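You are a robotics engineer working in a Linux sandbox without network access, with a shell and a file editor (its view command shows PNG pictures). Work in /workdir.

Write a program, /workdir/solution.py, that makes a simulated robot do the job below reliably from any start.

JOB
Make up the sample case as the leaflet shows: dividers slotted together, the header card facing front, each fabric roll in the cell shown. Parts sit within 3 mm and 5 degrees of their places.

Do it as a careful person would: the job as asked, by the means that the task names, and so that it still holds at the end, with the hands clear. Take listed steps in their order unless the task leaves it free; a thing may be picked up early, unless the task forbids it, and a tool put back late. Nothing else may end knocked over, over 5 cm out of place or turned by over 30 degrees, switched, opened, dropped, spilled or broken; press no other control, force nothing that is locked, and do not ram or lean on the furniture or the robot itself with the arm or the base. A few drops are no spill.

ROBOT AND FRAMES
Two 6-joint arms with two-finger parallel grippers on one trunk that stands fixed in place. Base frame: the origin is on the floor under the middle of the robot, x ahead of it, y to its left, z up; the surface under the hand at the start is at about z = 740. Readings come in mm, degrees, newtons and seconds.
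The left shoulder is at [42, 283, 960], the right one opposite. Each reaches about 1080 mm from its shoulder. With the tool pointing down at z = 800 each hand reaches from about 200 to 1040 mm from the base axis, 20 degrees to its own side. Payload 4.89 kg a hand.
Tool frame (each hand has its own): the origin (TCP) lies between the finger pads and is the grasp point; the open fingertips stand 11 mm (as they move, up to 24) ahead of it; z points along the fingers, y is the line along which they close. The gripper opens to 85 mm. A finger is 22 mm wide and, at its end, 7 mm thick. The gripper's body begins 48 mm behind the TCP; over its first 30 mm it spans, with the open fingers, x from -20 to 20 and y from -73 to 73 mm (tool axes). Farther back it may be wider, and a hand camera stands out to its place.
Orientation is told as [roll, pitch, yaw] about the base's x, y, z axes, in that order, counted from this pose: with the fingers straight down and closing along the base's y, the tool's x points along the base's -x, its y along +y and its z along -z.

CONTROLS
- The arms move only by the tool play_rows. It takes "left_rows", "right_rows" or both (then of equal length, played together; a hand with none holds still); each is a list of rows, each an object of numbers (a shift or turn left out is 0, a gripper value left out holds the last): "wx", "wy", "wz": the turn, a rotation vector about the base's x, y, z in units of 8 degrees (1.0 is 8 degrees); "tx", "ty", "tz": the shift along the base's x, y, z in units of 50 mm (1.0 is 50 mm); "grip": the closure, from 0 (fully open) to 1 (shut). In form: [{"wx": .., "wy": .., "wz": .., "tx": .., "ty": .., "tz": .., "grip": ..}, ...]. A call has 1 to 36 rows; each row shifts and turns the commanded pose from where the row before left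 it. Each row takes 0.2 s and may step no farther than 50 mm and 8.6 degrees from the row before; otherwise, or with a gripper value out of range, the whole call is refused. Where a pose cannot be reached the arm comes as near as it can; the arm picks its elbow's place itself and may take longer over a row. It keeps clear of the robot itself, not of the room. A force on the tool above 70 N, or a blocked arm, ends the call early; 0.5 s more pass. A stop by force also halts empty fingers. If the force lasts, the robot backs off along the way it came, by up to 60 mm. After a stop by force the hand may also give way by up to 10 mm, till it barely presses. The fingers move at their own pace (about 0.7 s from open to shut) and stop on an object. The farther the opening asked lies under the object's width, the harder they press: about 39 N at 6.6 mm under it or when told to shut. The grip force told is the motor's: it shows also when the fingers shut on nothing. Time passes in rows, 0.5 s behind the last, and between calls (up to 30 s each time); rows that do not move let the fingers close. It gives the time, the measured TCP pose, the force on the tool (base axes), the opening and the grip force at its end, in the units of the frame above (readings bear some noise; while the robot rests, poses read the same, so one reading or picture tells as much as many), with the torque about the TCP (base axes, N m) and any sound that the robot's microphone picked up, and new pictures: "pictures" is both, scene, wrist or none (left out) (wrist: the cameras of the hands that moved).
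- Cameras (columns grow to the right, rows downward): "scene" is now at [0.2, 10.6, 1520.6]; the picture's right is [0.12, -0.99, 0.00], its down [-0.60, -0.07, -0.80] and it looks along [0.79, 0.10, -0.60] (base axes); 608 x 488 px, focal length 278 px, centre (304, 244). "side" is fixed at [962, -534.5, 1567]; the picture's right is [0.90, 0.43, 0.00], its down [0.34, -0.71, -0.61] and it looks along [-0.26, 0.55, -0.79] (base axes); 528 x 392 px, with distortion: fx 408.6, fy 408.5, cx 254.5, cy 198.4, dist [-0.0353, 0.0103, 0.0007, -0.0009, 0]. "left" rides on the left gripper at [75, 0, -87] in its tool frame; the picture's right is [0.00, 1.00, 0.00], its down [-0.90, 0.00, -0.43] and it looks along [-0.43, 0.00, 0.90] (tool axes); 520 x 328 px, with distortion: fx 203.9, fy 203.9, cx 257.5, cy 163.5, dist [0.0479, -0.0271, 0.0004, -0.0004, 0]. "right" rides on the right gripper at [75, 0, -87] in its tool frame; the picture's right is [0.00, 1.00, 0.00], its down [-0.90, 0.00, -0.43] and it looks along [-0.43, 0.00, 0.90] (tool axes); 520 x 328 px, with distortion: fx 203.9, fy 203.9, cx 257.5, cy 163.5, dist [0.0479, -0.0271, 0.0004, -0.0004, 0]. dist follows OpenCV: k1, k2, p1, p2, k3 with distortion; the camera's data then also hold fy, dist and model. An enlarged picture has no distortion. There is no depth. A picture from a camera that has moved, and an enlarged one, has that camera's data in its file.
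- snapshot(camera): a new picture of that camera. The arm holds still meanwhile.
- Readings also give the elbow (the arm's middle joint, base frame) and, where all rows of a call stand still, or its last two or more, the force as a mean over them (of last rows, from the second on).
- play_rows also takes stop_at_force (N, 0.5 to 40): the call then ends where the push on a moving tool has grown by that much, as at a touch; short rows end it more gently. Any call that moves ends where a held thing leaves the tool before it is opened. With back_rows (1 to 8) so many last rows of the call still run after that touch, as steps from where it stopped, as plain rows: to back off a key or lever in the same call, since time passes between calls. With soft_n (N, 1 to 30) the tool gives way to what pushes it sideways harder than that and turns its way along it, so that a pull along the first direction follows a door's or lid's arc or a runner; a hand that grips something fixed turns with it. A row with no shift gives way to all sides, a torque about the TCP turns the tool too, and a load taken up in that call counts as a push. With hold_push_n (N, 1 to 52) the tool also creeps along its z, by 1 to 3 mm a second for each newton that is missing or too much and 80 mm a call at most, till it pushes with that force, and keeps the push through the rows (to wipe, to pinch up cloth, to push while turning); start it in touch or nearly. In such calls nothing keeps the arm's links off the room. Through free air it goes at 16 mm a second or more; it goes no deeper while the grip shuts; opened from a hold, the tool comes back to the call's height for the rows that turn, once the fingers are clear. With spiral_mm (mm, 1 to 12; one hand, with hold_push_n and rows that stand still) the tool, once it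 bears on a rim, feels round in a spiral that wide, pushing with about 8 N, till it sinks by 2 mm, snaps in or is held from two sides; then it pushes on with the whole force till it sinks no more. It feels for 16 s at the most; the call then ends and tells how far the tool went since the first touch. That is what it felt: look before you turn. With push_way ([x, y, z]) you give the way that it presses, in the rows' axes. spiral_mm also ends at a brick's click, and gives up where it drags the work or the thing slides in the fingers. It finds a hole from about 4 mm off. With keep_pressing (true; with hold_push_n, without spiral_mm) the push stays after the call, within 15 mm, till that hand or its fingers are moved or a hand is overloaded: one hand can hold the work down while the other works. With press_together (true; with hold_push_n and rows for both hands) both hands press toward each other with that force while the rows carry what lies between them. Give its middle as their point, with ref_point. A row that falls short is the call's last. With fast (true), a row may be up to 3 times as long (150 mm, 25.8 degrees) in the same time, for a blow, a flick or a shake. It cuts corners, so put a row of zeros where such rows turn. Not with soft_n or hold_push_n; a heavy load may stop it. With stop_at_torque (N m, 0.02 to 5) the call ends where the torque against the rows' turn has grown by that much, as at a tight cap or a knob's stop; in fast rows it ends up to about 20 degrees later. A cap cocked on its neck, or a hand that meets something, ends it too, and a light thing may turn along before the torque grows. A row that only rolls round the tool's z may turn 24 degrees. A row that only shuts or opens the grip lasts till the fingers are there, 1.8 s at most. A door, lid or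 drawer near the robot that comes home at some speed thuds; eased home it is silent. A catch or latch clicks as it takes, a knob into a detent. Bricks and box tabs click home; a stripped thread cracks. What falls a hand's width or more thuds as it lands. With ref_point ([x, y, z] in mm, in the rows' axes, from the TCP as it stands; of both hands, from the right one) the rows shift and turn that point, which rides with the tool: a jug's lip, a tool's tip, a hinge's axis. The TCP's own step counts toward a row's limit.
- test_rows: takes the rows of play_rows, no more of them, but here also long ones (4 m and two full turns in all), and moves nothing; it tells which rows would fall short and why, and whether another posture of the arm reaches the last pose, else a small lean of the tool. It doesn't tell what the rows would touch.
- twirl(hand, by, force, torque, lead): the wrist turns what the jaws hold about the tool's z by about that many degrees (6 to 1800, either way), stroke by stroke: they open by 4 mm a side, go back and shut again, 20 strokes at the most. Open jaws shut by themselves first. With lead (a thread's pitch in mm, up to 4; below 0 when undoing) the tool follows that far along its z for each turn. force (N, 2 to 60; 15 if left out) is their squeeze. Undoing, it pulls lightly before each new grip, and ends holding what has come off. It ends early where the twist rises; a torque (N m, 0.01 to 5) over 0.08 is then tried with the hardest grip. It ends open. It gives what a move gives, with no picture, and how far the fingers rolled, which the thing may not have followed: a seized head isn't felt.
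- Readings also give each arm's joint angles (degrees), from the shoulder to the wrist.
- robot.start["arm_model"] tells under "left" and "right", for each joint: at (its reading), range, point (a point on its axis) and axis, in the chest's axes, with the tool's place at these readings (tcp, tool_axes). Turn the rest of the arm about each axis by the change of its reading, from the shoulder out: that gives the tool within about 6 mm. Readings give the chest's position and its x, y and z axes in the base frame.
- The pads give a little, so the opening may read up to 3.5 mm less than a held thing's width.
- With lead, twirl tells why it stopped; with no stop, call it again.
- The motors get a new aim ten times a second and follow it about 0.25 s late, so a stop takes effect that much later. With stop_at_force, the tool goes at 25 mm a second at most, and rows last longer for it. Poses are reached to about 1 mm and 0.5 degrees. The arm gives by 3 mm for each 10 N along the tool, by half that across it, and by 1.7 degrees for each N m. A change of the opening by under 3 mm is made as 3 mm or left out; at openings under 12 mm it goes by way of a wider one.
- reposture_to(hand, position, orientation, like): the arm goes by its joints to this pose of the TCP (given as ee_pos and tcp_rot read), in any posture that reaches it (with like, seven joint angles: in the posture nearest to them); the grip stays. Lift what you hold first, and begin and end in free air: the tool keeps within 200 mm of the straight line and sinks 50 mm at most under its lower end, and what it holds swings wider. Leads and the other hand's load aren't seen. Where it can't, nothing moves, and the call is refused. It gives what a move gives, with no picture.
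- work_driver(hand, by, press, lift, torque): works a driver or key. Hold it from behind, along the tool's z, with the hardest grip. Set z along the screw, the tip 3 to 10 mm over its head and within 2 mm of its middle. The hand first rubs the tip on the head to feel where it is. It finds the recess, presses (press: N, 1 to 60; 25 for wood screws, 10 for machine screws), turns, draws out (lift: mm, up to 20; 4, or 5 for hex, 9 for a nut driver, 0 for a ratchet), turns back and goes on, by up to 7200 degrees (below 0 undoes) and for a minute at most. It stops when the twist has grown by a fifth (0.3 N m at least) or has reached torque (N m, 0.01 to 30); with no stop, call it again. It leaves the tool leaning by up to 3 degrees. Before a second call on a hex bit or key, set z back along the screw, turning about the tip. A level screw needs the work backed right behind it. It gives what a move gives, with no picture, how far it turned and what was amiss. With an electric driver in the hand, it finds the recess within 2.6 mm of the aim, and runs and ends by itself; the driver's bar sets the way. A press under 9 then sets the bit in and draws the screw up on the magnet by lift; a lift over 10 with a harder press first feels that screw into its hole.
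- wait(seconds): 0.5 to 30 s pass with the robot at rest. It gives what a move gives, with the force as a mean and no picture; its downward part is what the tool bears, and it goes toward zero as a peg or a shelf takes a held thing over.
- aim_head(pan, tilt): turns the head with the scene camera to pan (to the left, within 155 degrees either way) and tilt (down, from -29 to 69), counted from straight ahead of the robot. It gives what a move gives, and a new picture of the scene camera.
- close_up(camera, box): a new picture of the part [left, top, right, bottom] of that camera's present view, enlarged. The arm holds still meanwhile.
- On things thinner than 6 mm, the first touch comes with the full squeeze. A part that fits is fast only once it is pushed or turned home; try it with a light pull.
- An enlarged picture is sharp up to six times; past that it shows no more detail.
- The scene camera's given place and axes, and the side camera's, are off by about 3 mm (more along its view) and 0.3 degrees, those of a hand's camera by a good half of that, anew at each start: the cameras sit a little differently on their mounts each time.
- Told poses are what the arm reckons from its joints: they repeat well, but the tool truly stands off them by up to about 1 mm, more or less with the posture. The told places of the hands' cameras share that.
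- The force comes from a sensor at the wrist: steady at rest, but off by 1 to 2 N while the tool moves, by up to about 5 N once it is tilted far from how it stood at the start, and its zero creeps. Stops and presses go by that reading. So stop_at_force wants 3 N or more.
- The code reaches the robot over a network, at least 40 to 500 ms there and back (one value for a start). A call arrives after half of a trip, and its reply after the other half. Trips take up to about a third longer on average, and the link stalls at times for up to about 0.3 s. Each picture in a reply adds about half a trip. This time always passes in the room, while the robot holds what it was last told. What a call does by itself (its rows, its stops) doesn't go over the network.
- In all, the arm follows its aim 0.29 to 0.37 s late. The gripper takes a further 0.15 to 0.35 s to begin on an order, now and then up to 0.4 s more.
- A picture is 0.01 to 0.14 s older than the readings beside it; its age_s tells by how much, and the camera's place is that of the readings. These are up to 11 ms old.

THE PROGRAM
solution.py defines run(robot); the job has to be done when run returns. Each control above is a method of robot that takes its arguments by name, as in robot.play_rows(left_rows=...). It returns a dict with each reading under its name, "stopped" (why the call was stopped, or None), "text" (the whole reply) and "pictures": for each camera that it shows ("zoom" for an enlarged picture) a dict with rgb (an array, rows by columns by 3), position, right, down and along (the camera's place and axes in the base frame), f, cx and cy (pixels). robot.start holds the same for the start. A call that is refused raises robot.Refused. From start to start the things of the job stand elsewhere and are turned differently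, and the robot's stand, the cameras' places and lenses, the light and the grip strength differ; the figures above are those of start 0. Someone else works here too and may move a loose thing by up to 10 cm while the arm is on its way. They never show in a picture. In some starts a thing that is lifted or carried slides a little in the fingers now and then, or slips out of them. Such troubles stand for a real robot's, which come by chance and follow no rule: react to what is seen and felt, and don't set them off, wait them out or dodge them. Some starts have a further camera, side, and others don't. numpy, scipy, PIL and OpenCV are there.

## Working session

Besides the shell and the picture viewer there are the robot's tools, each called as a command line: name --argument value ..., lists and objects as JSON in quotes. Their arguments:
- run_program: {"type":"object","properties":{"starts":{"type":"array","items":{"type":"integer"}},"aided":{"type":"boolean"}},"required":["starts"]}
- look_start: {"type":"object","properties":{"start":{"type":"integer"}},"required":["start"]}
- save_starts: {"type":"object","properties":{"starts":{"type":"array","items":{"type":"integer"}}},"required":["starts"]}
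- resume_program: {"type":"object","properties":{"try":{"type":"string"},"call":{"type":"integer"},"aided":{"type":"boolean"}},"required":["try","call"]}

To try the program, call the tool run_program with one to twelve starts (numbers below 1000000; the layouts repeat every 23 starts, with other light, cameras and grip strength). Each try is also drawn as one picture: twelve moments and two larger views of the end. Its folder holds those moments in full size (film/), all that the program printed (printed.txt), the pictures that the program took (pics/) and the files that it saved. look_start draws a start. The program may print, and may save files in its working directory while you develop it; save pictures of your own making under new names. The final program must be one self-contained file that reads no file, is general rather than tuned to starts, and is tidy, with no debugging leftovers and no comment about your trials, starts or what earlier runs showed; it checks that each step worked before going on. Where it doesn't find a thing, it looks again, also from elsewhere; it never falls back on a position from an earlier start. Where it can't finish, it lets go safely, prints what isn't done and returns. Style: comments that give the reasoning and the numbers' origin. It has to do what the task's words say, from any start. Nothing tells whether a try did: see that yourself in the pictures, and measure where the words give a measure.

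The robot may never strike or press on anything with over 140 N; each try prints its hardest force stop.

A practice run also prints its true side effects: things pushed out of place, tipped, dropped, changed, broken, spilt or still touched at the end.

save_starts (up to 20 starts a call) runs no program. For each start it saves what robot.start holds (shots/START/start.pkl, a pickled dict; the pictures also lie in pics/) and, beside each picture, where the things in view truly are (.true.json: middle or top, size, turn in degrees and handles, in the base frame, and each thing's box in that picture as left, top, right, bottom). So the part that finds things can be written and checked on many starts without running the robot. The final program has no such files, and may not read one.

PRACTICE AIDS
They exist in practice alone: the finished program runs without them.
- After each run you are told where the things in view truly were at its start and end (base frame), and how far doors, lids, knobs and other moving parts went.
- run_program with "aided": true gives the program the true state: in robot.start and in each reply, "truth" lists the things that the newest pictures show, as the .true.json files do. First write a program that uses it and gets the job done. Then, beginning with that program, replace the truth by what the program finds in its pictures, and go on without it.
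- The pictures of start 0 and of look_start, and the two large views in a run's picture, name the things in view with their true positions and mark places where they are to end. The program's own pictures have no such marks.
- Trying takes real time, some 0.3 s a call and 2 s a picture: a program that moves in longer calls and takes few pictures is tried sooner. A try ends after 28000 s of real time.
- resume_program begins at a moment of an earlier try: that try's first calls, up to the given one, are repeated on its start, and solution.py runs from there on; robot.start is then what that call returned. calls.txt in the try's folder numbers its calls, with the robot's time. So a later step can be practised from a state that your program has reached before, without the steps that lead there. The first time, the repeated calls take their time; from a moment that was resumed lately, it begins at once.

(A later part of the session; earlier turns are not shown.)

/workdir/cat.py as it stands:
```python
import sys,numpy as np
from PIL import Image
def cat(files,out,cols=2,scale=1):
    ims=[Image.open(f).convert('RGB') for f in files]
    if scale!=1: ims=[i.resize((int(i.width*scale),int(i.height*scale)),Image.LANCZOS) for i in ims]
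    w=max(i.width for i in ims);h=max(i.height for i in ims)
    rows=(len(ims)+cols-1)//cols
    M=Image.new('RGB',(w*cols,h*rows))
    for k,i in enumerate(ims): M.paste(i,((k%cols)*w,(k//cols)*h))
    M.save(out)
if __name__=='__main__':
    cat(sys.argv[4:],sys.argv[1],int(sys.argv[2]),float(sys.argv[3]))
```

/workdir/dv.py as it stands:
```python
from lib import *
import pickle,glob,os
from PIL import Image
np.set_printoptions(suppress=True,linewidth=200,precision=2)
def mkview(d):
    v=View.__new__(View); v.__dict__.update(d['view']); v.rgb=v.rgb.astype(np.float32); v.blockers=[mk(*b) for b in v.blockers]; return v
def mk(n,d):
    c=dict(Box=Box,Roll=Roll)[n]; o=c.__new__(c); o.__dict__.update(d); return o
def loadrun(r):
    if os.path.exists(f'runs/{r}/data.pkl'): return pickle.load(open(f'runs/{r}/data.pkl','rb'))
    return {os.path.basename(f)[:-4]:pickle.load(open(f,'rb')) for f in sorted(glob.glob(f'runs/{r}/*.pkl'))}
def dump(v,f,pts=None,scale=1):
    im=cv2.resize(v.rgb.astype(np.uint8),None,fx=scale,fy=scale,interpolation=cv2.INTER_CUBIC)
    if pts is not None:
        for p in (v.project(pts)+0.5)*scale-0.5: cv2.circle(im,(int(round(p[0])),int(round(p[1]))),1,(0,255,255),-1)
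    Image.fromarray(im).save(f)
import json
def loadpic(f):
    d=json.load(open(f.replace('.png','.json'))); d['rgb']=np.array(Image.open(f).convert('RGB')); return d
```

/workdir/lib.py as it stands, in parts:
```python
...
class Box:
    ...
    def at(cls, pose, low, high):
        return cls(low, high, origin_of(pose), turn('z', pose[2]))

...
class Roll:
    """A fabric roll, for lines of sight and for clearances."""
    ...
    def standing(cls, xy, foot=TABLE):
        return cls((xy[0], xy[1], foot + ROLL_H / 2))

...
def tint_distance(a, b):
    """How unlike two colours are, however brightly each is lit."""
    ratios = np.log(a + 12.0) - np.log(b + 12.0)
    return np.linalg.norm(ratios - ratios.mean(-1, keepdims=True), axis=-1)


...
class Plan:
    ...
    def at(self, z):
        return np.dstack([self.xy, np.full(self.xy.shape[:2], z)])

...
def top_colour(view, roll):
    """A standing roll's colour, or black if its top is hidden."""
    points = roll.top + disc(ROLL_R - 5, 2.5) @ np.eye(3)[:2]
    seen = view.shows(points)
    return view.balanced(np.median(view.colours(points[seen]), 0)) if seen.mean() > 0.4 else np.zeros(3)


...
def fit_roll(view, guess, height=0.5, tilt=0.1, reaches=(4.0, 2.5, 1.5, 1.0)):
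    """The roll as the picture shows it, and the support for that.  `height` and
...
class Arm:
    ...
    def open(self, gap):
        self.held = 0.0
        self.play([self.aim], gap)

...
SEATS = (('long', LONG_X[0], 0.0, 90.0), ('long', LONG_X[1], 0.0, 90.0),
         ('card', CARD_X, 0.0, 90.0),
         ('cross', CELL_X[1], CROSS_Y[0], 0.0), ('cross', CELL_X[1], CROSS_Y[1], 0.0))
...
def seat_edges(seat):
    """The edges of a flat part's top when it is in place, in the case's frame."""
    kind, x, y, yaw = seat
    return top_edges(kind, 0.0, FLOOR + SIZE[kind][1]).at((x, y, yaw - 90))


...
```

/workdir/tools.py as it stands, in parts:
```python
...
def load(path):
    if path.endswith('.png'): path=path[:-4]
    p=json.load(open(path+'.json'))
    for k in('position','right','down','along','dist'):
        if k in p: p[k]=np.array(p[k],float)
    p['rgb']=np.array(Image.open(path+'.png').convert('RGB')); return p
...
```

run_program --starts '[88,91,92,93,94,95,96,97,98,99,100,101]' --aided true

```text
start 88: the program ran to its end; ended at 481 s after 306 calls; force stops 0; side effects: none; picture: runs/025_start88/film.png
truly, at the start (base frame, mm): sample case middle [831.0, 51.0, 769.0], turned -98.0 degrees; long divider middle [663.0, 281.0, 768.0], turned -96.0 degrees; cross divider middle [742.0, 272.0, 768.0], turned -96.0 degrees; long divider middle [703.0, 276.0, 768.0], turned -96.0 degrees; cross divider middle [782.0, 267.0, 768.0], turned -96.0 degrees; header card middle [819.0, 263.0, 810.0], turned -96.0 degrees; fabric roll middle [849.0, -173.0, 775.0], turned -76.0 degrees; fabric roll middle [991.0, -266.0, 775.0], turned -74.0 degrees; fabric roll middle [721.0, -111.0, 775.0], turned -97.0 degrees; fabric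 roll middle [990.0, -14.0, 775.0], turned -108.0 degrees; fabric roll middle [745.0, -242.0, 775.0], turned -122.0 degrees; fabric roll middle [934.0, -136.0, 775.0], turned -89.0 degrees; fabric roll middle [780.0, -117.0, 775.0], turned -88.0 degrees; fabric roll middle [867.0, -275.0, 775.0], turned 0.0 degrees; fabric roll middle [842.0, -110.0, 775.0], turned -93.0 degrees; slotted block middle [742.0, 272.0, 750.0], turned -96.0 degrees
truly, at the end (base frame, mm): sample case middle [830.0, 50.0, 769.0], turned -93.0 degrees; long divider middle [849.0, 49.0, 767.0], turned -93.0 degrees; cross divider middle [824.0, 25.0, 767.0], turned 177.0 degrees; long divider middle [802.0, 52.0, 767.0], turned -93.0 degrees; cross divider middle [827.0, 76.0, 767.0], turned 177.0 degrees; header card middle [907.0, 48.0, 809.0], turned -93.0 degrees; fabric roll middle [873.0, 98.0, 782.0], turned -65.0 degrees; fabric roll middle [871.0, 48.0, 782.0], turned -46.0 degrees; fabric roll middle [868.0, -2.0, 782.0], turned -85.0 degrees; fabric roll middle [827.0, 101.0, 782.0], turned -94.0 degrees; fabric roll middle [824.0, 51.0, 782.0], turned -99.0 degrees; fabric roll middle [822.0, -1.0, 782.0], turned -69.0 degrees; fabric roll middle [779.0, 104.0, 782.0], turned -74.0 degrees; fabric roll middle [778.0, 52.0, 782.0], turned 27.0 degrees; fabric roll middle [774.0, 2.0, 782.0], turned -78.0 degrees
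The case is made up.
CHECK 012345678 {'long ': (0.7, 0), 'cross': (0.7, 0), 'heade': (2.1, 0), 'fabri': (1.8, 0)}

start 91: the program ran to its end; ended at 473 s after 295 calls; force stops 0; side effects: none; picture: runs/025_start91/film.png
truly, at the start (base frame, mm): sample case middle [801.0, 43.0, 769.0], turned -12.0 degrees; long divider middle [680.0, 269.0, 768.0], turned -88.0 degrees; cross divider middle [760.0, 272.0, 768.0], turned -88.0 degrees; long divider middle [720.0, 271.0, 768.0], turned -88.0 degrees; cross divider middle [800.0, 273.0, 768.0], turned -88.0 degrees; header card middle [837.0, 275.0, 810.0], turned -88.0 degrees; fabric roll middle [845.0, -181.0, 775.0], turned -103.0 degrees; fabric roll middle [943.0, -266.0, 775.0], turned -76.0 degrees; fabric roll middle [706.0, -99.0, 775.0], turned -103.0 degrees; fabric roll middle [913.0, -112.0, 775.0], turned -85.0 degrees; fabric roll middle [733.0, -242.0, 775.0], turned -155.0 degrees; fabric roll middle [908.0, -184.0, 775.0], turned -83.0 degrees; fabric roll middle [775.0, -130.0, 775.0], turned -70.0 degrees; fabric roll middle [854.0, -256.0, 775.0], turned -92.0 degrees; fabric roll middle [842.0, -96.0, 775.0], turned -7.0 degrees; slotted block middle [760.0, 272.0, 750.0], turned -88.0 degrees
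truly, at the end (base frame, mm): sample case middle [800.0, 44.0, 769.0], turned -65.0 degrees; long divider middle [817.0, 52.0, 767.0], turned -65.0 degrees; cross divider middle [807.0, 19.0, 767.0], turned -155.0 degrees; long divider middle [775.0, 32.0, 767.0], turned -65.0 degrees; cross divider middle [785.0, 65.0, 767.0], turned -155.0 degrees; header card middle [870.0, 77.0, 809.0], turned -65.0 degrees; fabric roll middle [818.0, 108.0, 782.0], turned -54.0 degrees; fabric roll middle [838.0, 62.0, 782.0], turned -20.0 degrees; fabric roll middle [860.0, 15.0, 782.0], turned -64.0 degrees; fabric roll middle [774.0, 88.0, 782.0], turned -39.0 degrees; fabric roll middle [796.0, 41.0, 782.0], turned -104.0 degrees; fabric roll middle [818.0, -5.0, 782.0], turned -33.0 degrees; fabric roll middle [732.0, 68.0, 782.0], turned -27.0 degrees; fabric roll middle [753.0, 22.0, 782.0], turned -39.0 degrees; fabric roll middle [775.0, -25.0, 782.0], turned 36.0 degrees
The case is made up.
CHECK 012345678 {'long ': (0.8, 0), 'cross': (0.8, 0), 'heade': (0.7, 0), 'fabri': (1.5, 0)}

start 92: the program ran to its end; ended at 392 s after 237 calls; force stops 0; side effects: none; picture: runs/025_start92/film.png
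truly, at the start (base frame, mm): sample case middle [789.0, -10.0, 769.0], turned -101.0 degrees; long divider middle [647.0, 182.0, 768.0], turned -57.0 degrees; cross divider middle [714.0, 226.0, 768.0], turned -57.0 degrees; long divider middle [680.0, 204.0, 768.0], turned -57.0 degrees; cross divider middle [747.0, 248.0, 768.0], turned -57.0 degrees; header card middle [778.0, 269.0, 810.0], turned -57.0 degrees; fabric roll middle [735.0, -219.0, 775.0], turned -89.0 degrees; fabric roll middle [891.0, -292.0, 775.0], turned -79.0 degrees; fabric roll middle [646.0, -127.0, 775.0], turned -95.0 degrees; fabric roll middle [831.0, -163.0, 775.0], turned -94.0 degrees; fabric roll middle [611.0, -289.0, 775.0], turned -86.0 degrees; fabric roll middle [931.0, -217.0, 775.0], turned -113.0 degrees; fabric roll middle [619.0, -230.0, 775.0], turned -87.0 degrees; fabric roll middle [683.0, -308.0, 775.0], turned 111.0 degrees; fabric roll middle [721.0, -163.0, 775.0], turned -92.0 degrees; slotted block middle [714.0, 226.0, 750.0], turned -57.0 degrees
truly, at the end (base frame, mm): sample case middle [789.0, -9.0, 769.0], turned -100.0 degrees; long divider middle [807.0, -13.0, 767.0], turned -100.0 degrees; cross divider middle [780.0, -33.0, 767.0], turned 169.0 degrees; long divider middle [761.0, -4.0, 767.0], turned -100.0 degrees; cross divider middle [789.0, 16.0, 767.0], turned 170.0 degrees; header card middle [865.0, -22.0, 809.0], turned -100.0 degrees; fabric roll middle [838.0, 33.0, 782.0], turned -105.0 degrees; fabric roll middle [830.0, -18.0, 782.0], turned -58.0 degrees; fabric roll middle [821.0, -68.0, 782.0], turned -91.0 degrees; fabric roll middle [792.0, 41.0, 782.0], turned -82.0 degrees; fabric roll middle [783.0, -9.0, 782.0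], turned -79.0 degrees; fabric roll middle [931.0, -217.0, 775.0], turned -113.0 degrees; fabric roll middle [619.0, -230.0, 775.0], turned -87.0 degrees; fabric roll middle [683.0, -308.0, 775.0], turned 111.0 degrees; fabric roll middle [721.0, -163.0, 775.0], turned -92.0 degrees
Stopped, as a roll is not where it was.  Not done: the roll for row 2 column 3, the roll for row 3 column 1, the roll for row 3 column 2, the roll for row 3 column 3.
TROUBLE a roll is not where it was
TROUBLE a roll is not where it was
INSPECT 6 [ 620.77 -229.79  772.44] 0.15 0.92
INSPECT 5 [ 932.41 -216.73  773.01] 0.09 0.9
INSPECT 8 [ 722.13 -162.42  773.81] 0.1 0.91
TROUBLE a roll is not where it was
TROUBLE a roll is not where it was
CHECK 012342888 {'long ': (0.8, 0), 'cross': (1.1, 0), 'heade': (0.6, 0), 'fabri': (262.0, 0)}

start 93: the program ran to its end; ended at 605 s after 299 calls; force stops 0; side effects: none; picture: runs/025_start93/film.png
truly, at the start (base frame, mm): sample case middle [785.0, 23.0, 769.0], turned -87.0 degrees; long divider middle [791.0, 243.0, 768.0], turned -90.0 degrees; cross divider middle [871.0, 243.0, 768.0], turned -90.0 degrees; long divider middle [831.0, 243.0, 768.0], turned -90.0 degrees; cross divider middle [911.0, 243.0, 768.0], turned -90.0 degrees; header card middle [948.0, 243.0, 810.0], turned -90.0 degrees; fabric roll middle [792.0, -208.0, 775.0], turned -98.0 degrees; fabric roll middle [890.0, -324.0, 775.0], turned -81.0 degrees; fabric roll middle [641.0, -59.0, 775.0], turned -58.0 degrees; fabric roll middle [946.0, -117.0, 775.0], turned 148.0 degrees; fabric roll middle [670.0, -266.0, 775.0], turned -77.0 degrees; fabric roll middle [976.0, -184.0, 775.0], turned -99.0 degrees; fabric roll middle [668.0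, -153.0, 775.0], turned -107.0 degrees; fabric roll middle [803.0, -332.0, 775.0], turned -59.0 degrees; fabric roll middle [837.0, -143.0, 775.0], turned -75.0 degrees
truly, at the end (base frame, mm): sample case middle [785.0, 24.0, 769.0], turned -87.0 degrees; long divider middle [804.0, 25.0, 767.0], turned -87.0 degrees; cross divider middle [782.0, -2.0, 767.0], turned -177.0 degrees; long divider middle [757.0, 23.0, 767.0], turned -87.0 degrees; cross divider middle [779.0, 49.0, 767.0], turned -177.0 degrees; header card middle [862.0, 29.0, 809.0], turned -87.0 degrees; fabric roll middle [825.0, 77.0, 782.0], turned -74.0 degrees; fabric roll middle [827.0, 26.0, 782.0], turned -44.0 degrees; fabric roll middle [829.0, -25.0, 782.0], turned -47.0 degrees; fabric roll middle [777.0, 74.0, 782.0], turned 172.0 degrees; fabric roll middle [780.0, 23.0, 782.0], turned -51.0 degrees; fabric roll middle [783.0, -28.0, 782.0], turned -71.0 degrees; fabric roll middle [730.0, 72.0, 782.0], turned -88.0 degrees; fabric roll middle [732.0, 20.0, 782.0], turned -23.0 degrees; fabric roll middle [735.0, -30.0, 782.0], turned -52.0 degrees
The case is made up.
CHECK 012345678 {'long ': (0.7, 0), 'cross': (0.7, 0), 'heade': (1.1, 0), 'fabri': (1.7, 0)}

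start 94: the program ran to its end; ended at 451 s after 305 calls; force stops 0; side effects: none; picture: runs/025_start94/film.png
truly, at the start (base frame, mm): sample case middle [835.0, 128.0, 769.0], turned 91.0 degrees; long divider middle [762.0, 384.0, 768.0], turned -111.0 degrees; cross divider middle [836.0, 355.0, 768.0], turned -111.0 degrees; long divider middle [799.0, 369.0, 768.0], turned -111.0 degrees; cross divider middle [874.0, 340.0, 768.0], turned -111.0 degrees; header card middle [908.0, 326.0, 810.0], turned -111.0 degrees; fabric roll middle [928.0, -131.0, 775.0], turned -88.0 degrees; fabric roll middle [940.0, -195.0, 775.0], turned -76.0 degrees; fabric roll middle [791.0, -114.0, 775.0], turned -96.0 degrees; fabric roll middle [934.0, -30.0, 775.0], turned -97.0 degrees; fabric roll middle [630.0, -189.0, 775.0], turned -64.0 degrees; fabric roll middle [857.0, -118.0, 775.0], turned 61.0 degrees; fabric roll middle [706.0, -152.0, 775.0], turned -82.0 degrees; fabric roll middle [825.0, -190.0, 775.0], turned -74.0 degrees; fabric roll middle [681.0, -28.0, 775.0], turned -54.0 degrees; slotted block middle [836.0, 355.0, 750.0], turned -111.0 degrees
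truly, at the end (base frame, mm): sample case middle [827.0, 107.0, 769.0], turned -64.0 degrees; long divider middle [844.0, 115.0, 767.0], turned -64.0 degrees; cross divider middle [834.0, 82.0, 767.0], turned -154.0 degrees; long divider middle [802.0, 95.0, 767.0], turned -64.0 degrees; cross divider middle [812.0, 128.0, 767.0], turned -154.0 degrees; header card middle [896.0, 141.0, 809.0], turned -64.0 degrees; fabric roll middle [843.0, 171.0, 782.0], turned -21.0 degrees; fabric roll middle [865.0, 125.0, 782.0], turned -25.0 degrees; fabric roll middle [887.0, 79.0, 782.0], turned -52.0 degrees; fabric roll middle [801.0, 151.0, 782.0], turned -56.0 degrees; fabric roll middle [822.0, 105.0, 782.0], turned -20.0 degrees; fabric roll middle [844.0, 58.0, 782.0], turned 106.0 degrees; fabric roll middle [758.0, 130.0, 782.0], turned -38.0 degrees; fabric roll middle [780.0, 84.0, 782.0], turned -24.0 degrees; fabric roll middle [801.0, 37.0, 782.0], turned -21.0 degrees
The case is made up.
CHECK 012345678 {'long ': (0.8, 0), 'cross': (0.7, 0), 'heade': (0.6, 0), 'fabri': (2.1, 0)}

start 95: the program ran to its end; ended at 429 s after 294 calls; force stops 0; side effects: none; picture: runs/025_start95/film.png
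truly, at the start (base frame, mm): sample case middle [852.0, 106.0, 769.0], turned -90.0 degrees; long divider middle [844.0, 379.0, 768.0], turned -123.0 degrees; cross divider middle [911.0, 335.0, 768.0], turned -123.0 degrees; long divider middle [877.0, 357.0, 768.0], turned -123.0 degrees; cross divider middle [944.0, 313.0, 768.0], turned -123.0 degrees; header card middle [975.0, 293.0, 810.0], turned -123.0 degrees; fabric roll middle [811.0, -133.0, 775.0], turned -86.0 degrees; fabric roll middle [883.0, -230.0, 775.0], turned -51.0 degrees; fabric roll middle [622.0, 56.0, 775.0], turned -98.0 degrees; fabric roll middle [896.0, -58.0, 775.0], turned -99.0 degrees; fabric roll middle [648.0, -190.0, 775.0], turned -40.0 degrees; fabric roll middle [988.0, -103.0, 775.0], turned -119.0 degrees; fabric roll middle [723.0, -130.0, 775.0], turned -95.0 degrees; fabric roll middle [812.0, -236.0, 775.0], turned -94.0 degrees; fabric roll middle [821.0, -51.0, 775.0], turned -89.0 degrees
truly, at the end (base frame, mm): sample case middle [853.0, 106.0, 769.0], turned -90.0 degrees; long divider middle [871.0, 106.0, 767.0], turned -90.0 degrees; cross divider middle [848.0, 81.0, 767.0], turned -180.0 degrees; long divider middle [825.0, 106.0, 767.0], turned -90.0 degrees; cross divider middle [848.0, 132.0, 767.0], turned 180.0 degrees; header card middle [930.0, 108.0, 809.0], turned -90.0 degrees; fabric roll middle [893.0, 157.0, 782.0], turned -67.0 degrees; fabric roll middle [894.0, 107.0, 782.0], turned -24.0 degrees; fabric roll middle [894.0, 55.0, 782.0], turned -98.0 degrees; fabric roll middle [847.0, 156.0, 782.0], turned -82.0 degrees; fabric roll middle [847.0, 106.0, 782.0], turned -21.0 degrees; fabric roll middle [847.0, 56.0, 782.0], turned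 -97.0 degrees; fabric roll middle [799.0, 157.0, 782.0], turned -79.0 degrees; fabric roll middle [800.0, 105.0, 782.0], turned -68.0 degrees; fabric roll middle [800.0, 55.0, 782.0], turned -75.0 degrees
The case is made up.
CHECK 012345678 {'long ': (0.5, 0), 'cross': (0.5, 0), 'heade': (2.1, 0), 'fabri': (2.0, 0)}

start 96: the program ran to its end; ended at 538 s after 325 calls; force stops 0; side effects: none; picture: runs/025_start96/film.png
truly, at the start (base frame, mm): sample case middle [830.0, -20.0, 769.0], turned -89.0 degrees; long divider middle [773.0, 182.0, 768.0], turned -76.0 degrees; cross divider middle [850.0, 202.0, 768.0], turned -76.0 degrees; long divider middle [811.0, 192.0, 768.0], turned -76.0 degrees; cross divider middle [889.0, 212.0, 768.0], turned -76.0 degrees; header card middle [925.0, 221.0, 810.0], turned -76.0 degrees; fabric roll middle [866.0, -278.0, 775.0], turned -91.0 degrees; fabric roll middle [920.0, -337.0, 775.0], turned -82.0 degrees; fabric roll middle [756.0, -171.0, 775.0], turned 103.0 degrees; fabric roll middle [925.0, -166.0, 775.0], turned -97.0 degrees; fabric roll middle [702.0, -255.0, 775.0], turned 165.0 degrees; fabric roll middle [927.0, -253.0, 775.0], turned -68.0 degrees; fabric roll middle [780.0, -320.0, 775.0], turned -114.0 degrees; fabric roll middle [856.0, -375.0, 775.0], turned -91.0 degrees; fabric roll middle [826.0, -219.0, 775.0], turned -92.0 degrees; slotted block middle [850.0, 202.0, 750.0], turned -76.0 degrees
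truly, at the end (base frame, mm): sample case middle [823.0, -20.0, 769.0], turned -83.0 degrees; long divider middle [842.0, -18.0, 767.0], turned -83.0 degrees; cross divider middle [822.0, -46.0, 767.0], turned -173.0 degrees; long divider middle [795.0, -24.0, 767.0], turned -83.0 degrees; cross divider middle [816.0, 4.0, 767.0], turned -173.0 degrees; header card middle [900.0, -10.0, 809.0], turned -83.0 degrees; fabric roll middle [858.0, 34.0, 782.0], turned -53.0 degrees; fabric roll middle [864.0, -16.0, 782.0], turned -41.0 degrees; fabric roll middle [872.0, -66.0, 782.0], turned 130.0 degrees; fabric roll middle [812.0, 29.0, 782.0], turned -65.0 degrees; fabric roll middle [818.0, -22.0, 782.0], turned -162.0 degrees; fabric roll middle [824.0, -73.0, 782.0], turned -53.0 degrees; fabric roll middle [765.0, 24.0, 782.0], turned -75.0 degrees; fabric roll middle [770.0, -27.0, 782.0], turned -47.0 degrees; fabric roll middle [778.0, -79.0, 782.0], turned -60.0 degrees
The case is made up.
DROP left [846.9 184.3 872.4   0.1  -0.2  95.8] from [850.1 208.3 795.4] 3.0 stopped in row 4 (left hand): the held thing left the tool; the commanded pose is now the mea
TROUBLE the left hand lost what it held
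TROUBLE a roll is not where it was
INSPECT 5 [ 876.88 -315.27  770.39] 0.09 0.95
CHECK 012345678 {'long ': (0.7, 0), 'cross': (1.3, 0), 'heade': (1.0, 0), 'fabri': (2.1, 0)}

start 97: the program ran to its end; ended at 478 s after 315 calls; force stops 0; side effects: none; picture: runs/025_start97/film.png
truly, at the start (base frame, mm): sample case middle [890.0, 70.0, 769.0], turned -96.0 degrees; long divider middle [697.0, 263.0, 768.0], turned -81.0 degrees; cross divider middle [776.0, 277.0, 768.0], turned -81.0 degrees; long divider middle [736.0, 270.0, 768.0], turned -81.0 degrees; cross divider middle [815.0, 283.0, 768.0], turned -81.0 degrees; header card middle [852.0, 289.0, 810.0], turned -81.0 degrees; fabric roll middle [849.0, -165.0, 775.0], turned -121.0 degrees; fabric roll middle [1019.0, -153.0, 775.0], turned -96.0 degrees; fabric roll middle [676.0, 29.0, 775.0], turned -122.0 degrees; fabric roll middle [946.0, -110.0, 775.0], turned -92.0 degrees; fabric roll middle [690.0, -257.0, 775.0], turned 137.0 degrees; fabric roll middle [917.0, -176.0, 775.0], turned -104.0 degrees; fabric roll middle [763.0, -178.0, 775.0], turned -63.0 degrees; fabric roll middle [928.0, -246.0, 775.0], turned -72.0 degrees; fabric roll middle [788.0, -91.0, 775.0], turned 61.0 degrees; slotted block middle [776.0, 277.0, 750.0], turned -81.0 degrees
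truly, at the end (base frame, mm): sample case middle [869.0, 70.0, 769.0], turned -78.0 degrees; long divider middle [888.0, 74.0, 767.0], turned -78.0 degrees; cross divider middle [870.0, 44.0, 767.0], turned -168.0 degrees; long divider middle [842.0, 64.0, 767.0], turned -78.0 degrees; cross divider middle [859.0, 94.0, 767.0], turned -168.0 degrees; header card middle [944.0, 87.0, 809.0], turned -78.0 degrees; fabric roll middle [899.0, 128.0, 782.0], turned -74.0 degrees; fabric roll middle [910.0, 79.0, 782.0], turned -64.0 degrees; fabric roll middle [920.0, 29.0, 782.0], turned -107.0 degrees; fabric roll middle [853.0, 119.0, 782.0], turned -60.0 degrees; fabric roll middle [864.0, 68.0, 782.0], turned 174.0 degrees; fabric roll middle [875.0, 19.0, 782.0], turned -66.0 degrees; fabric roll middle [808.0, 108.0, 782.0], turned -30.0 degrees; fabric roll middle [817.0, 59.0, 782.0], turned -32.0 degrees; fabric roll middle [829.0, 9.0, 782.0], turned 89.0 degrees
The case is made up.
TROUBLE a roll is not where it was
INSPECT 0 [ 838.57 -236.22  773.24] 0.07 0.95
DROP right [ 905.3 -173.2  899.     0.2  -27.8   16.6] from [ 906.7 -177.1  814.3] 2.2 stopped in row 3 (right hand): the held thing left the tool; the commanded pose is 
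TROUBLE the right hand lost what it held
INSPECT 5 [ 917.43 -172.85  773.08] 0.08 0.92
CHECK 012345678 {'long ': (0.9, 0), 'cross': (0.6, 0), 'heade': (1.2, 0), 'fabri': (1.2, 0)}

start 98: the program ran to its end; ended at 170 s after 69 calls; force stops 0; side effects: none; picture: runs/025_start98/film.png
truly, at the start (base frame, mm): sample case middle [818.0, -58.0, 769.0], turned 85.0 degrees; long divider middle [744.0, 189.0, 768.0], turned -114.0 degrees; cross divider middle [816.0, 156.0, 768.0], turned -114.0 degrees; long divider middle [780.0, 172.0, 768.0], turned -114.0 degrees; cross divider middle [853.0, 139.0, 768.0], turned -114.0 degrees; header card middle [887.0, 124.0, 810.0], turned -114.0 degrees; fabric roll middle [839.0, -283.0, 775.0], turned -87.0 degrees; fabric roll middle [1022.0, -294.0, 775.0], turned -35.0 degrees; fabric roll middle [756.0, -199.0, 775.0], turned -71.0 degrees; fabric roll middle [921.0, -198.0, 775.0], turned -83.0 degrees; fabric roll middle [746.0, -340.0, 775.0], turned -140.0 degrees; fabric roll middle [938.0, -311.0, 775.0], turned 13.0 degrees; fabric roll middle [672.0, -196.0, 775.0], turned -61.0 degrees; fabric roll middle [839.0, -353.0, 775.0], turned -72.0 degrees; fabric roll middle [823.0, -207.0, 775.0], turned -107.0 degrees; slotted block middle [816.0, 156.0, 750.0], turned -114.0 degrees
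truly, at the end (base frame, mm): sample case middle [746.0, -57.0, 769.0], turned -65.0 degrees; long divider middle [748.0, -43.0, 770.0], turned -67.0 degrees; cross divider middle [817.0, 156.0, 768.0], turned -115.0 degrees; long divider middle [780.0, 172.0, 768.0], turned -115.0 degrees; cross divider middle [853.0, 139.0, 768.0], turned -115.0 degrees; header card middle [887.0, 124.0, 810.0], turned -115.0 degrees; fabric roll middle [839.0, -283.0, 775.0], turned -87.0 degrees; fabric roll middle [1022.0, -294.0, 775.0], turned -35.0 degrees; fabric roll middle [709.0, -257.0, 775.0], turned -67.0 degrees; fabric roll middle [921.0, -198.0, 775.0], turned -83.0 degrees; fabric roll middle [746.0, -340.0, 775.0], turned -140.0 degrees; fabric roll middle [938.0, -311.0, 775.0], turned 13.0 degrees; fabric roll middle [672.0, -196.0, 775.0], turned -61.0 degrees; fabric roll middle [839.0, -353.0, 775.0], turned -72.0 degrees; fabric roll middle [823.0, -207.0, 775.0], turned -107.0 degrees
Stopped, as the long part is not in its place.  Not done: a long divider, a long divider, the header card, a cross divider, a cross divider, the roll for row 1 column 1, the roll for row 1 column 2, the roll for row 1 column 3, the roll for row 2 column 1, the roll for row 2 column 2, the roll for row 2 column 3, the roll for row 3 column 1, the roll for row 3 column 2, the roll for row 3 column 3.
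DROP left [768.2 -63.6 861.7  -0.3  -0.1 115.4] from [743.9 188.6 796.2] 4.2 stopped in row 10 (left hand): the held thing left the tool; the commanded pose is now the me
TROUBLE the left hand lost what it held
INSPECT 2 [ 709.63 -254.55  773.94] 0.05 0.69
TROUBLE the long part is not in its place
INSPECT 1 [1025.36 -290.56  768.97] 0.35 0.96
TROUBLE the long part is not in its place
TROUBLE the long part is not in its place
CHECK 528282885 {'long ': (204.0, 0), 'cross': (185.2, 0), 'heade': (164.7, 3), 'fabri': (300.6, 0)}

start 99: the program ran to its end; ended at 464 s after 300 calls; force stops 0; side effects: none; picture: runs/025_start99/film.png
truly, at the start (base frame, mm): sample case middle [853.0, -20.0, 769.0], turned -90.0 degrees; long divider middle [827.0, 200.0, 768.0], turned -92.0 degrees; cross divider middle [907.0, 197.0, 768.0], turned -92.0 degrees; long divider middle [867.0, 198.0, 768.0], turned -92.0 degrees; cross divider middle [947.0, 196.0, 768.0], turned -92.0 degrees; header card middle [984.0, 195.0, 810.0], turned -92.0 degrees; fabric roll middle [856.0, -271.0, 775.0], turned -111.0 degrees; fabric roll middle [984.0, -352.0, 775.0], turned -11.0 degrees; fabric roll middle [704.0, -183.0, 775.0], turned -88.0 degrees; fabric roll middle [930.0, -172.0, 775.0], turned -90.0 degrees; fabric roll middle [733.0, -370.0, 775.0], turned -111.0 degrees; fabric roll middle [987.0, -253.0, 775.0], turned 9.0 degrees; fabric roll middle [677.0, -250.0, 775.0], turned -83.0 degrees; fabric roll middle [867.0, -377.0, 775.0], turned -118.0 degrees; fabric roll middle [766.0, -211.0, 775.0], turned -90.0 degrees
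truly, at the end (base frame, mm): sample case middle [832.0, -14.0, 769.0], turned -84.0 degrees; long divider middle [851.0, -12.0, 767.0], turned -84.0 degrees; cross divider middle [829.0, -40.0, 767.0], turned -174.0 degrees; long divider middle [804.0, -17.0, 767.0], turned -84.0 degrees; cross divider middle [825.0, 11.0, 767.0], turned -174.0 degrees; header card middle [908.0, -5.0, 809.0], turned -84.0 degrees; fabric roll middle [868.0, 41.0, 782.0], turned -75.0 degrees; fabric roll middle [874.0, -10.0, 782.0], turned 31.0 degrees; fabric roll middle [878.0, -61.0, 782.0], turned -62.0 degrees; fabric roll middle [821.0, 36.0, 782.0], turned -60.0 degrees; fabric roll middle [826.0, -15.0, 782.0], turned -70.0 degrees; fabric roll middle [832.0, -65.0, 782.0], turned 45.0 degrees; fabric roll middle [775.0, 31.0, 782.0], turned -52.0 degrees; fabric roll middle [780.0, -20.0, 782.0], turned -75.0 degrees; fabric roll middle [785.0, -70.0, 782.0], turned -61.0 degrees
The case is made up.
CHECK 012345678 {'long ': (0.6, 0), 'cross': (0.7, 0), 'heade': (1.2, 0), 'fabri': (1.3, 0)}

start 100: the program ran to its end; ended at 264 s after 152 calls; force stops 0; side effects: none; picture: runs/025_start100/film.png
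truly, at the start (base frame, mm): sample case middle [888.0, -57.0, 769.0], turned -92.0 degrees; long divider middle [669.0, 155.0, 768.0], turned -94.0 degrees; cross divider middle [748.0, 150.0, 768.0], turned -94.0 degrees; long divider middle [708.0, 153.0, 768.0], turned -94.0 degrees; cross divider middle [788.0, 147.0, 768.0], turned -94.0 degrees; header card middle [825.0, 144.0, 810.0], turned -94.0 degrees; fabric roll middle [862.0, -279.0, 775.0], turned 156.0 degrees; fabric roll middle [1041.0, -343.0, 775.0], turned -92.0 degrees; fabric roll middle [705.0, -190.0, 775.0], turned -95.0 degrees; fabric roll middle [913.0, -213.0, 775.0], turned -87.0 degrees; fabric roll middle [716.0, -360.0, 775.0], turned -118.0 degrees; fabric roll middle [976.0, -186.0, 775.0], turned -71.0 degrees; fabric roll middle [715.0, -250.0, 775.0], turned -100.0 degrees; fabric roll middle [832.0, -367.0, 775.0], turned -61.0 degrees; fabric roll middle [817.0, -205.0, 775.0], turned -94.0 degrees; slotted block middle [748.0, 150.0, 750.0], turned -94.0 degrees
truly, at the end (base frame, mm): sample case middle [807.0, -49.0, 769.0], turned -86.0 degrees; long divider middle [826.0, -48.0, 767.0], turned -86.0 degrees; cross divider middle [804.0, -75.0, 767.0], turned -176.0 degrees; long divider middle [779.0, -51.0, 767.0], turned -86.0 degrees; cross divider middle [801.0, -24.0, 767.0], turned -176.0 degrees; header card middle [884.0, -44.0, 809.0], turned -86.0 degrees; fabric roll middle [862.0, -279.0, 775.0], turned 156.0 degrees; fabric roll middle [1041.0, -343.0, 775.0], turned -92.0 degrees; fabric roll middle [705.0, -190.0, 775.0], turned -95.0 degrees; fabric roll middle [913.0, -213.0, 775.0], turned -87.0 degrees; fabric roll middle [716.0, -360.0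, 775.0], turned -118.0 degrees; fabric roll middle [976.0, -186.0, 775.0], turned -71.0 degrees; fabric roll middle [715.0, -250.0, 775.0], turned -100.0 degrees; fabric roll middle [832.0, -367.0, 775.0], turned -61.0 degrees; fabric roll middle [817.0, -205.0, 775.0], turned -94.0 degrees
Stopped, as the block is not where it was.  Not done: a cross divider, the roll for row 1 column 1, the roll for row 1 column 2, the roll for row 1 column 3, the roll for row 2 column 1, the roll for row 2 column 2, the roll for row 2 column 3, the roll for row 3 column 1, the roll for row 3 column 2, the roll for row 3 column 3.
TROUBLE the cross part is not in its place
TROUBLE the block is not where it was
INSPECT 3 [ 913.67 -212.47  773.99] 0.06 0.96
INSPECT 5 [ 978.14 -185.43  772.59] 0.14 0.96
TROUBLE the block is not where it was
TROUBLE the block is not where it was
CHECK 228282855 {'long ': (0.6, 0), 'cross': (0.8, 0), 'heade': (0.7, 0), 'fabri': (310.1, 0)}

start 101: the program ran to its end; ended at 612 s after 306 calls; force stops 0; side effects: none; picture: runs/025_start101/film.png
truly, at the start (base frame, mm): sample case middle [832.0, 8.0, 769.0], turned -103.0 degrees; long divider middle [754.0, 269.0, 768.0], turned -121.0 degrees; cross divider middle [822.0, 227.0, 768.0], turned -121.0 degrees; long divider middle [788.0, 248.0, 768.0], turned -121.0 degrees; cross divider middle [857.0, 207.0, 768.0], turned -121.0 degrees; header card middle [888.0, 187.0, 810.0], turned -121.0 degrees; fabric roll middle [865.0, -239.0, 775.0], turned -81.0 degrees; fabric roll middle [937.0, -320.0, 775.0], turned -94.0 degrees; fabric roll middle [747.0, -152.0, 775.0], turned -90.0 degrees; fabric roll middle [914.0, -164.0, 775.0], turned -87.0 degrees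; fabric roll middle [663.0, -238.0, 775.0], turned -105.0 degrees; fabric roll middle [931.0, -235.0, 775.0], turned -81.0 degrees; fabric roll middle [688.0, -110.0, 775.0], turned 10.0 degrees; fabric roll middle [751.0, -305.0, 775.0], turned -141.0 degrees; fabric roll middle [842.0, -144.0, 775.0], turned -82.0 degrees; slotted block middle [822.0, 227.0, 750.0], turned -121.0 degrees
truly, at the end (base frame, mm): sample case middle [826.0, -10.0, 769.0], turned -86.0 degrees; long divider middle [845.0, -9.0, 767.0], turned -86.0 degrees; cross divider middle [824.0, -36.0, 767.0], turned -176.0 degrees; long divider middle [798.0, -12.0, 767.0], turned -86.0 degrees; cross divider middle [820.0, 15.0, 767.0], turned -177.0 degrees; header card middle [903.0, -4.0, 809.0], turned -86.0 degrees; fabric roll middle [864.0, 43.0, 782.0], turned -38.0 degrees; fabric roll middle [868.0, -8.0, 782.0], turned -57.0 degrees; fabric roll middle [870.0, -58.0, 782.0], turned -67.0 degrees; fabric roll middle [818.0, 40.0, 782.0], turned -61.0 degrees; fabric roll middle [821.0, -12.0, 782.0], turned -77.0 degrees; fabric roll middle [824.0, -61.0, 782.0], turned -49.0 degrees; fabric roll middle [770.0, 37.0, 782.0], turned 27.0 degrees; fabric roll middle [774.0, -13.0, 782.0], turned -107.0 degrees; fabric roll middle [778.0, -65.0, 782.0], turned -58.0 degrees
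The case is made up.
TROUBLE a roll is not where it was
INSPECT 0 [ 801.91 -229.7   773.26] 0.07 0.9
CHECK 012345678 {'long ': (0.6, 0), 'cross': (1.2, 0), 'heade': (0.8, 0), 'fabri': (1.7, 0)}
```

```bash
cd /workdir; grep -A60 "^plan 4" runs/025_start92/log.txt | tail -48 | cut -c1-200 | grep -v "^TRUE"; echo; tail -50 runs/025_start100/log.txt | grep -v "^TRUE\|^fallen\|^rough"| cut -c1-200
```

```text
set 4 [-0.58 -0.26] 0.95 0.01
CALL 209 step
plan 6 8.2
roll 6 right [  0.  -28.   18.8] fit [-0.23 -0.48 -0.55] 0.92
TROUBLE a roll is not where it was
CALL 211 survey
leaflet [958.98  94.25  -8.  ] 0.46 edge 517.89 case [789.35  -9.17 -10.21  -0.28] 0.75 0.79
spots [0.96, 0.95, 0.94, 0.93, 0.93, 0.92, 0.91, 0.91, 0.85, 0.6, 0.58, 0.58]
CALL 214 step
plan 6 8.2
roll 6 right [  0.   -28.    18.68] fit [ 1.19  1.09 -0.43] 0.93
TROUBLE a roll is not where it was
CALL 216 survey
leaflet [958.98  94.25  -8.  ] 0.64 edge 517.89 case [789.44  -8.95 -10.26  -0.22] 0.73 0.81
spots [0.92, 0.89, 0.89, 0.88, 0.85, 0.85, 0.78, 0.61, 0.58, 0.57, 0.56, 0.55]
fallen [(array([ 629., -251.,  774.]), np.float64(0.46), np.float32(0.42)), (array([ 620., -235.,  792.]), np.float64(0.52), np.float32(0.38))]
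rough 6 [ 619.88 -230.29  777.3 ] 0.4 0.85
fallen [(array([ 621., -230.,  772.]), np.float64(0.92), np.float32(0.59)), (array([ 639., -222.,  768.]), np.float64(0.45), np.float32(0.48))]
INSPECT 6 [ 620.77 -229.79  772.44] 0.15 0.92
fallen [(array([ 946., -218.,  757.]), np.float64(0.9), np.float32(0.82)), (array([ 945., -218.,  759.]), np.float64(0.9), np.float32(0.77))]
rough 5 [ 945.74 -218.04  757.47] 0.91 0.9
fallen [(array([ 935., -216.,  774.]), np.float64(0.67), np.float32(0.96)), (array([ 933., -217.,  771.]), np.float64(0.92), np.float32(0.87)), (array([ 932., -217.,  773.]), np.float64(0.9), 1.0)]
INSPECT 5 [ 932.41 -216.73  773.01] 0.09 0.9
fallen [(array([858., -90., 834.]), np.float64(0.45), np.float32(0.26)), (array([1182., -485.,  808.]), np.float64(0.33), np.float32(0.26))]
rough 8 [ 745.56 -155.21  766.98] 61.83 0.69
fallen [(array([ 724., -161.,  774.]), np.float64(0.7), np.float32(0.45)), (array([ 743., -167.,  781.]), np.float64(0.34), np.float32(0.43)), (array([ 722., -162.,  774.]), np.float64(0.91), 1.0)]
INSPECT 8 [ 722.13 -162.42  773.81] 0.1 0.91
CALL 228 step
plan 6 8.2
roll 6 right [  0.   -28.    18.74] fit [-0.53 -0.01 -0.54] 0.9
TROUBLE a roll is not where it was
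CALL 230 survey
leaflet [958.98  94.25  -8.  ] 0.46 edge 517.89 case [789.54  -9.11 -10.17  -0.42] 0.73 0.79
spots [0.96, 0.95, 0.94, 0.93, 0.92, 0.92, 0.91, 0.91, 0.85, 0.6, 0.6, 0.56]
CALL 233 step
plan 6 8.2
roll 6 right [  0.   -28.    18.68] fit [ 1.41  1.56 -0.28] 0.93
TROUBLE a roll is not where it was
CHECK 012342888 {'long ': (0.8, 0), 'cross': (1.1, 0), 'heade': (0.6, 0), 'fabri': (262.0, 0)}

seated cross [-0.11  0.34] 0.9 58 [0.17 0.27]
CALL 107 step
block [749.77 149.69  -4.18] [ 0.1   0.15 -0.09] 0.72 1.0
see_case [808.08 -48.67   3.82   0.21] [ 0.05 -0.03 -0.02] support 0.86 331
held cross [1.5  0.53 0.  ] 0.01
low hover [ 0.11  0.27 44.93] [-0.2 -0.2 -0. ]
cross inserted [ 0.3   0.16 -0.77] [1.1 0.  2.6]
see_case [808.05 -49.03   3.8    0.04] [-0.03 -0.36 -0.01] support 0.95 421
seated cross [-0.28 -0.24] 0.57 60 [0.21 0.3 ]
seated cross [0.82 1.33] 0.58 60 [0.19 0.28]
TROUBLE the cross part is not in its place
CALL 124 survey
leaflet [1066.51  -58.63    8.  ] 0.9 edge 615.87 case [808.   -48.53   3.72  -1.72] 0.76 0.92
block [749.07 150.15  -4.43] 0.7 0.5
spots [0.94, 0.92, 0.89, 0.89, 0.88, 0.87, 0.85, 0.85, 0.85, 0.67, 0.58, 0.58]
CALL 128 step
block [772.65 147.87  -4.3 ] [23.58 -2.28  0.12] 0.46 0.56
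TROUBLE the block is not where it was
CALL 130 survey
leaflet [1066.51  -58.63    8.  ] 0.68 edge 615.87 case [807.42 -48.39   3.94   1.35] 0.73 0.92
block [751.45 149.7   -4.11] 0.62 0.55
spots [0.94, 0.92, 0.9, 0.9, 0.88, 0.86, 0.83, 0.59, 0.58, 0.56, 0.56, 0.54]
INSPECT 3 [ 913.67 -212.47  773.99] 0.06 0.96
INSPECT 5 [ 978.14 -185.43  772.59] 0.14 0.96
CALL 141 step
block [772.55 148.01  -4.13] [21.1  -1.68 -0.02] 0.45 0.5
TROUBLE the block is not where it was
CALL 144 survey
leaflet [1066.51  -58.63    8.  ] 0.89 edge 615.87 case [808.03 -48.52   3.71  -1.87] 0.76 0.92
block [749.01 150.16  -4.44] 0.72 0.5
spots [0.94, 0.92, 0.89, 0.89, 0.88, 0.87, 0.86, 0.85, 0.85, 0.67, 0.62, 0.6]
CALL 148 step
block [772.6  147.98  -4.28] [23.6  -2.18  0.16] 0.44 0.5
TROUBLE the block is not where it was
CHECK 228282855 {'long ': (0.6, 0), 'cross': (0.8, 0), 'heade': (0.7, 0), 'fabri': (310.1, 0)}
```

```bash
cd /workdir; cat > t_x.py <<'E'
from dv import *
import lib
D=loadrun('025_start92')
st=pickle.load(open('runs/025_start92/state211.sav','rb')); C=st['colours']; print(C)
for k in ['pick0','pick1','pick3','pick6',"pick6'"]:
    d=D[k]; v=mkview(d); roll,s=fit_roll(v,Roll.standing(d['top'])); c=top_colour(v,roll); print(k,c,c*v.mat/90,v.mat,tint_distance(C,c))
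dump(v,'v/0.png')
print(pickle.load(open('runs/025_start92/state7.sav','rb'))['colours'])
D=loadrun('025_start100'); d=D['seated5']; v=mkview(d); dump(v,'v/1.png',seat_edges(SEATS[4]).at(d['case']).points[::2],2)
E
python3 t_x.py; python3 cat.py v/a.png 1 1 v/0.png v/1.png
```

```text
[[ 70.76  88.24 154.13]
 [108.4   79.03 142.83]
 [119.67 122.65 125.39]
 [175.32 189.12  91.93]
 [ 77.22 123.55  73.69]
 [ 63.16 133.42 141.45]
 [196.54 133.88 158.9 ]
 [162.58  68.25  64.57]
 [194.86 116.23  66.11]]
pick0 [ 87.25 108.8  190.04] [135.23 156.33 242.97] [139.5  129.31 115.07] [0.01 0.38 0.49 1.01 0.72 0.38 0.65 1.1  1.2 ]
pick1 [131.13  95.61 172.78] [203.25 137.38 220.91] [139.5  129.31 115.07] [0.38 0.01 0.37 0.87 0.73 0.67 0.35 0.76 0.93]
pick3 [164.16 177.09  86.08] [254.45 254.45 110.06] [139.5  129.31 115.07] [1.   0.86 0.53 0.   0.39 0.92 0.58 0.62 0.4 ]
pick6 [164.1  154.04 181.35] [254.36 221.33 231.86] [139.5  129.31 115.07] [0.43 0.27 0.09 0.62 0.45 0.55 0.24 0.68 0.76]
pick6' [164.11 149.26 176.09] [254.36 214.46 225.14] [139.5  129.31 115.07] [0.45 0.27 0.1  0.61 0.46 0.57 0.22 0.66 0.74]
[[ 69.21  86.45 157.47]
 [108.5   78.01 143.75]
 [119.46 122.43 125.82]
 [198.31 181.38  76.68]
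 [ 76.29 125.82  72.35]
 [ 63.16 133.42 141.45]
 [196.54 133.88 158.9 ]
 [162.58  68.25  64.57]
 [194.86 116.23  66.11]]
```

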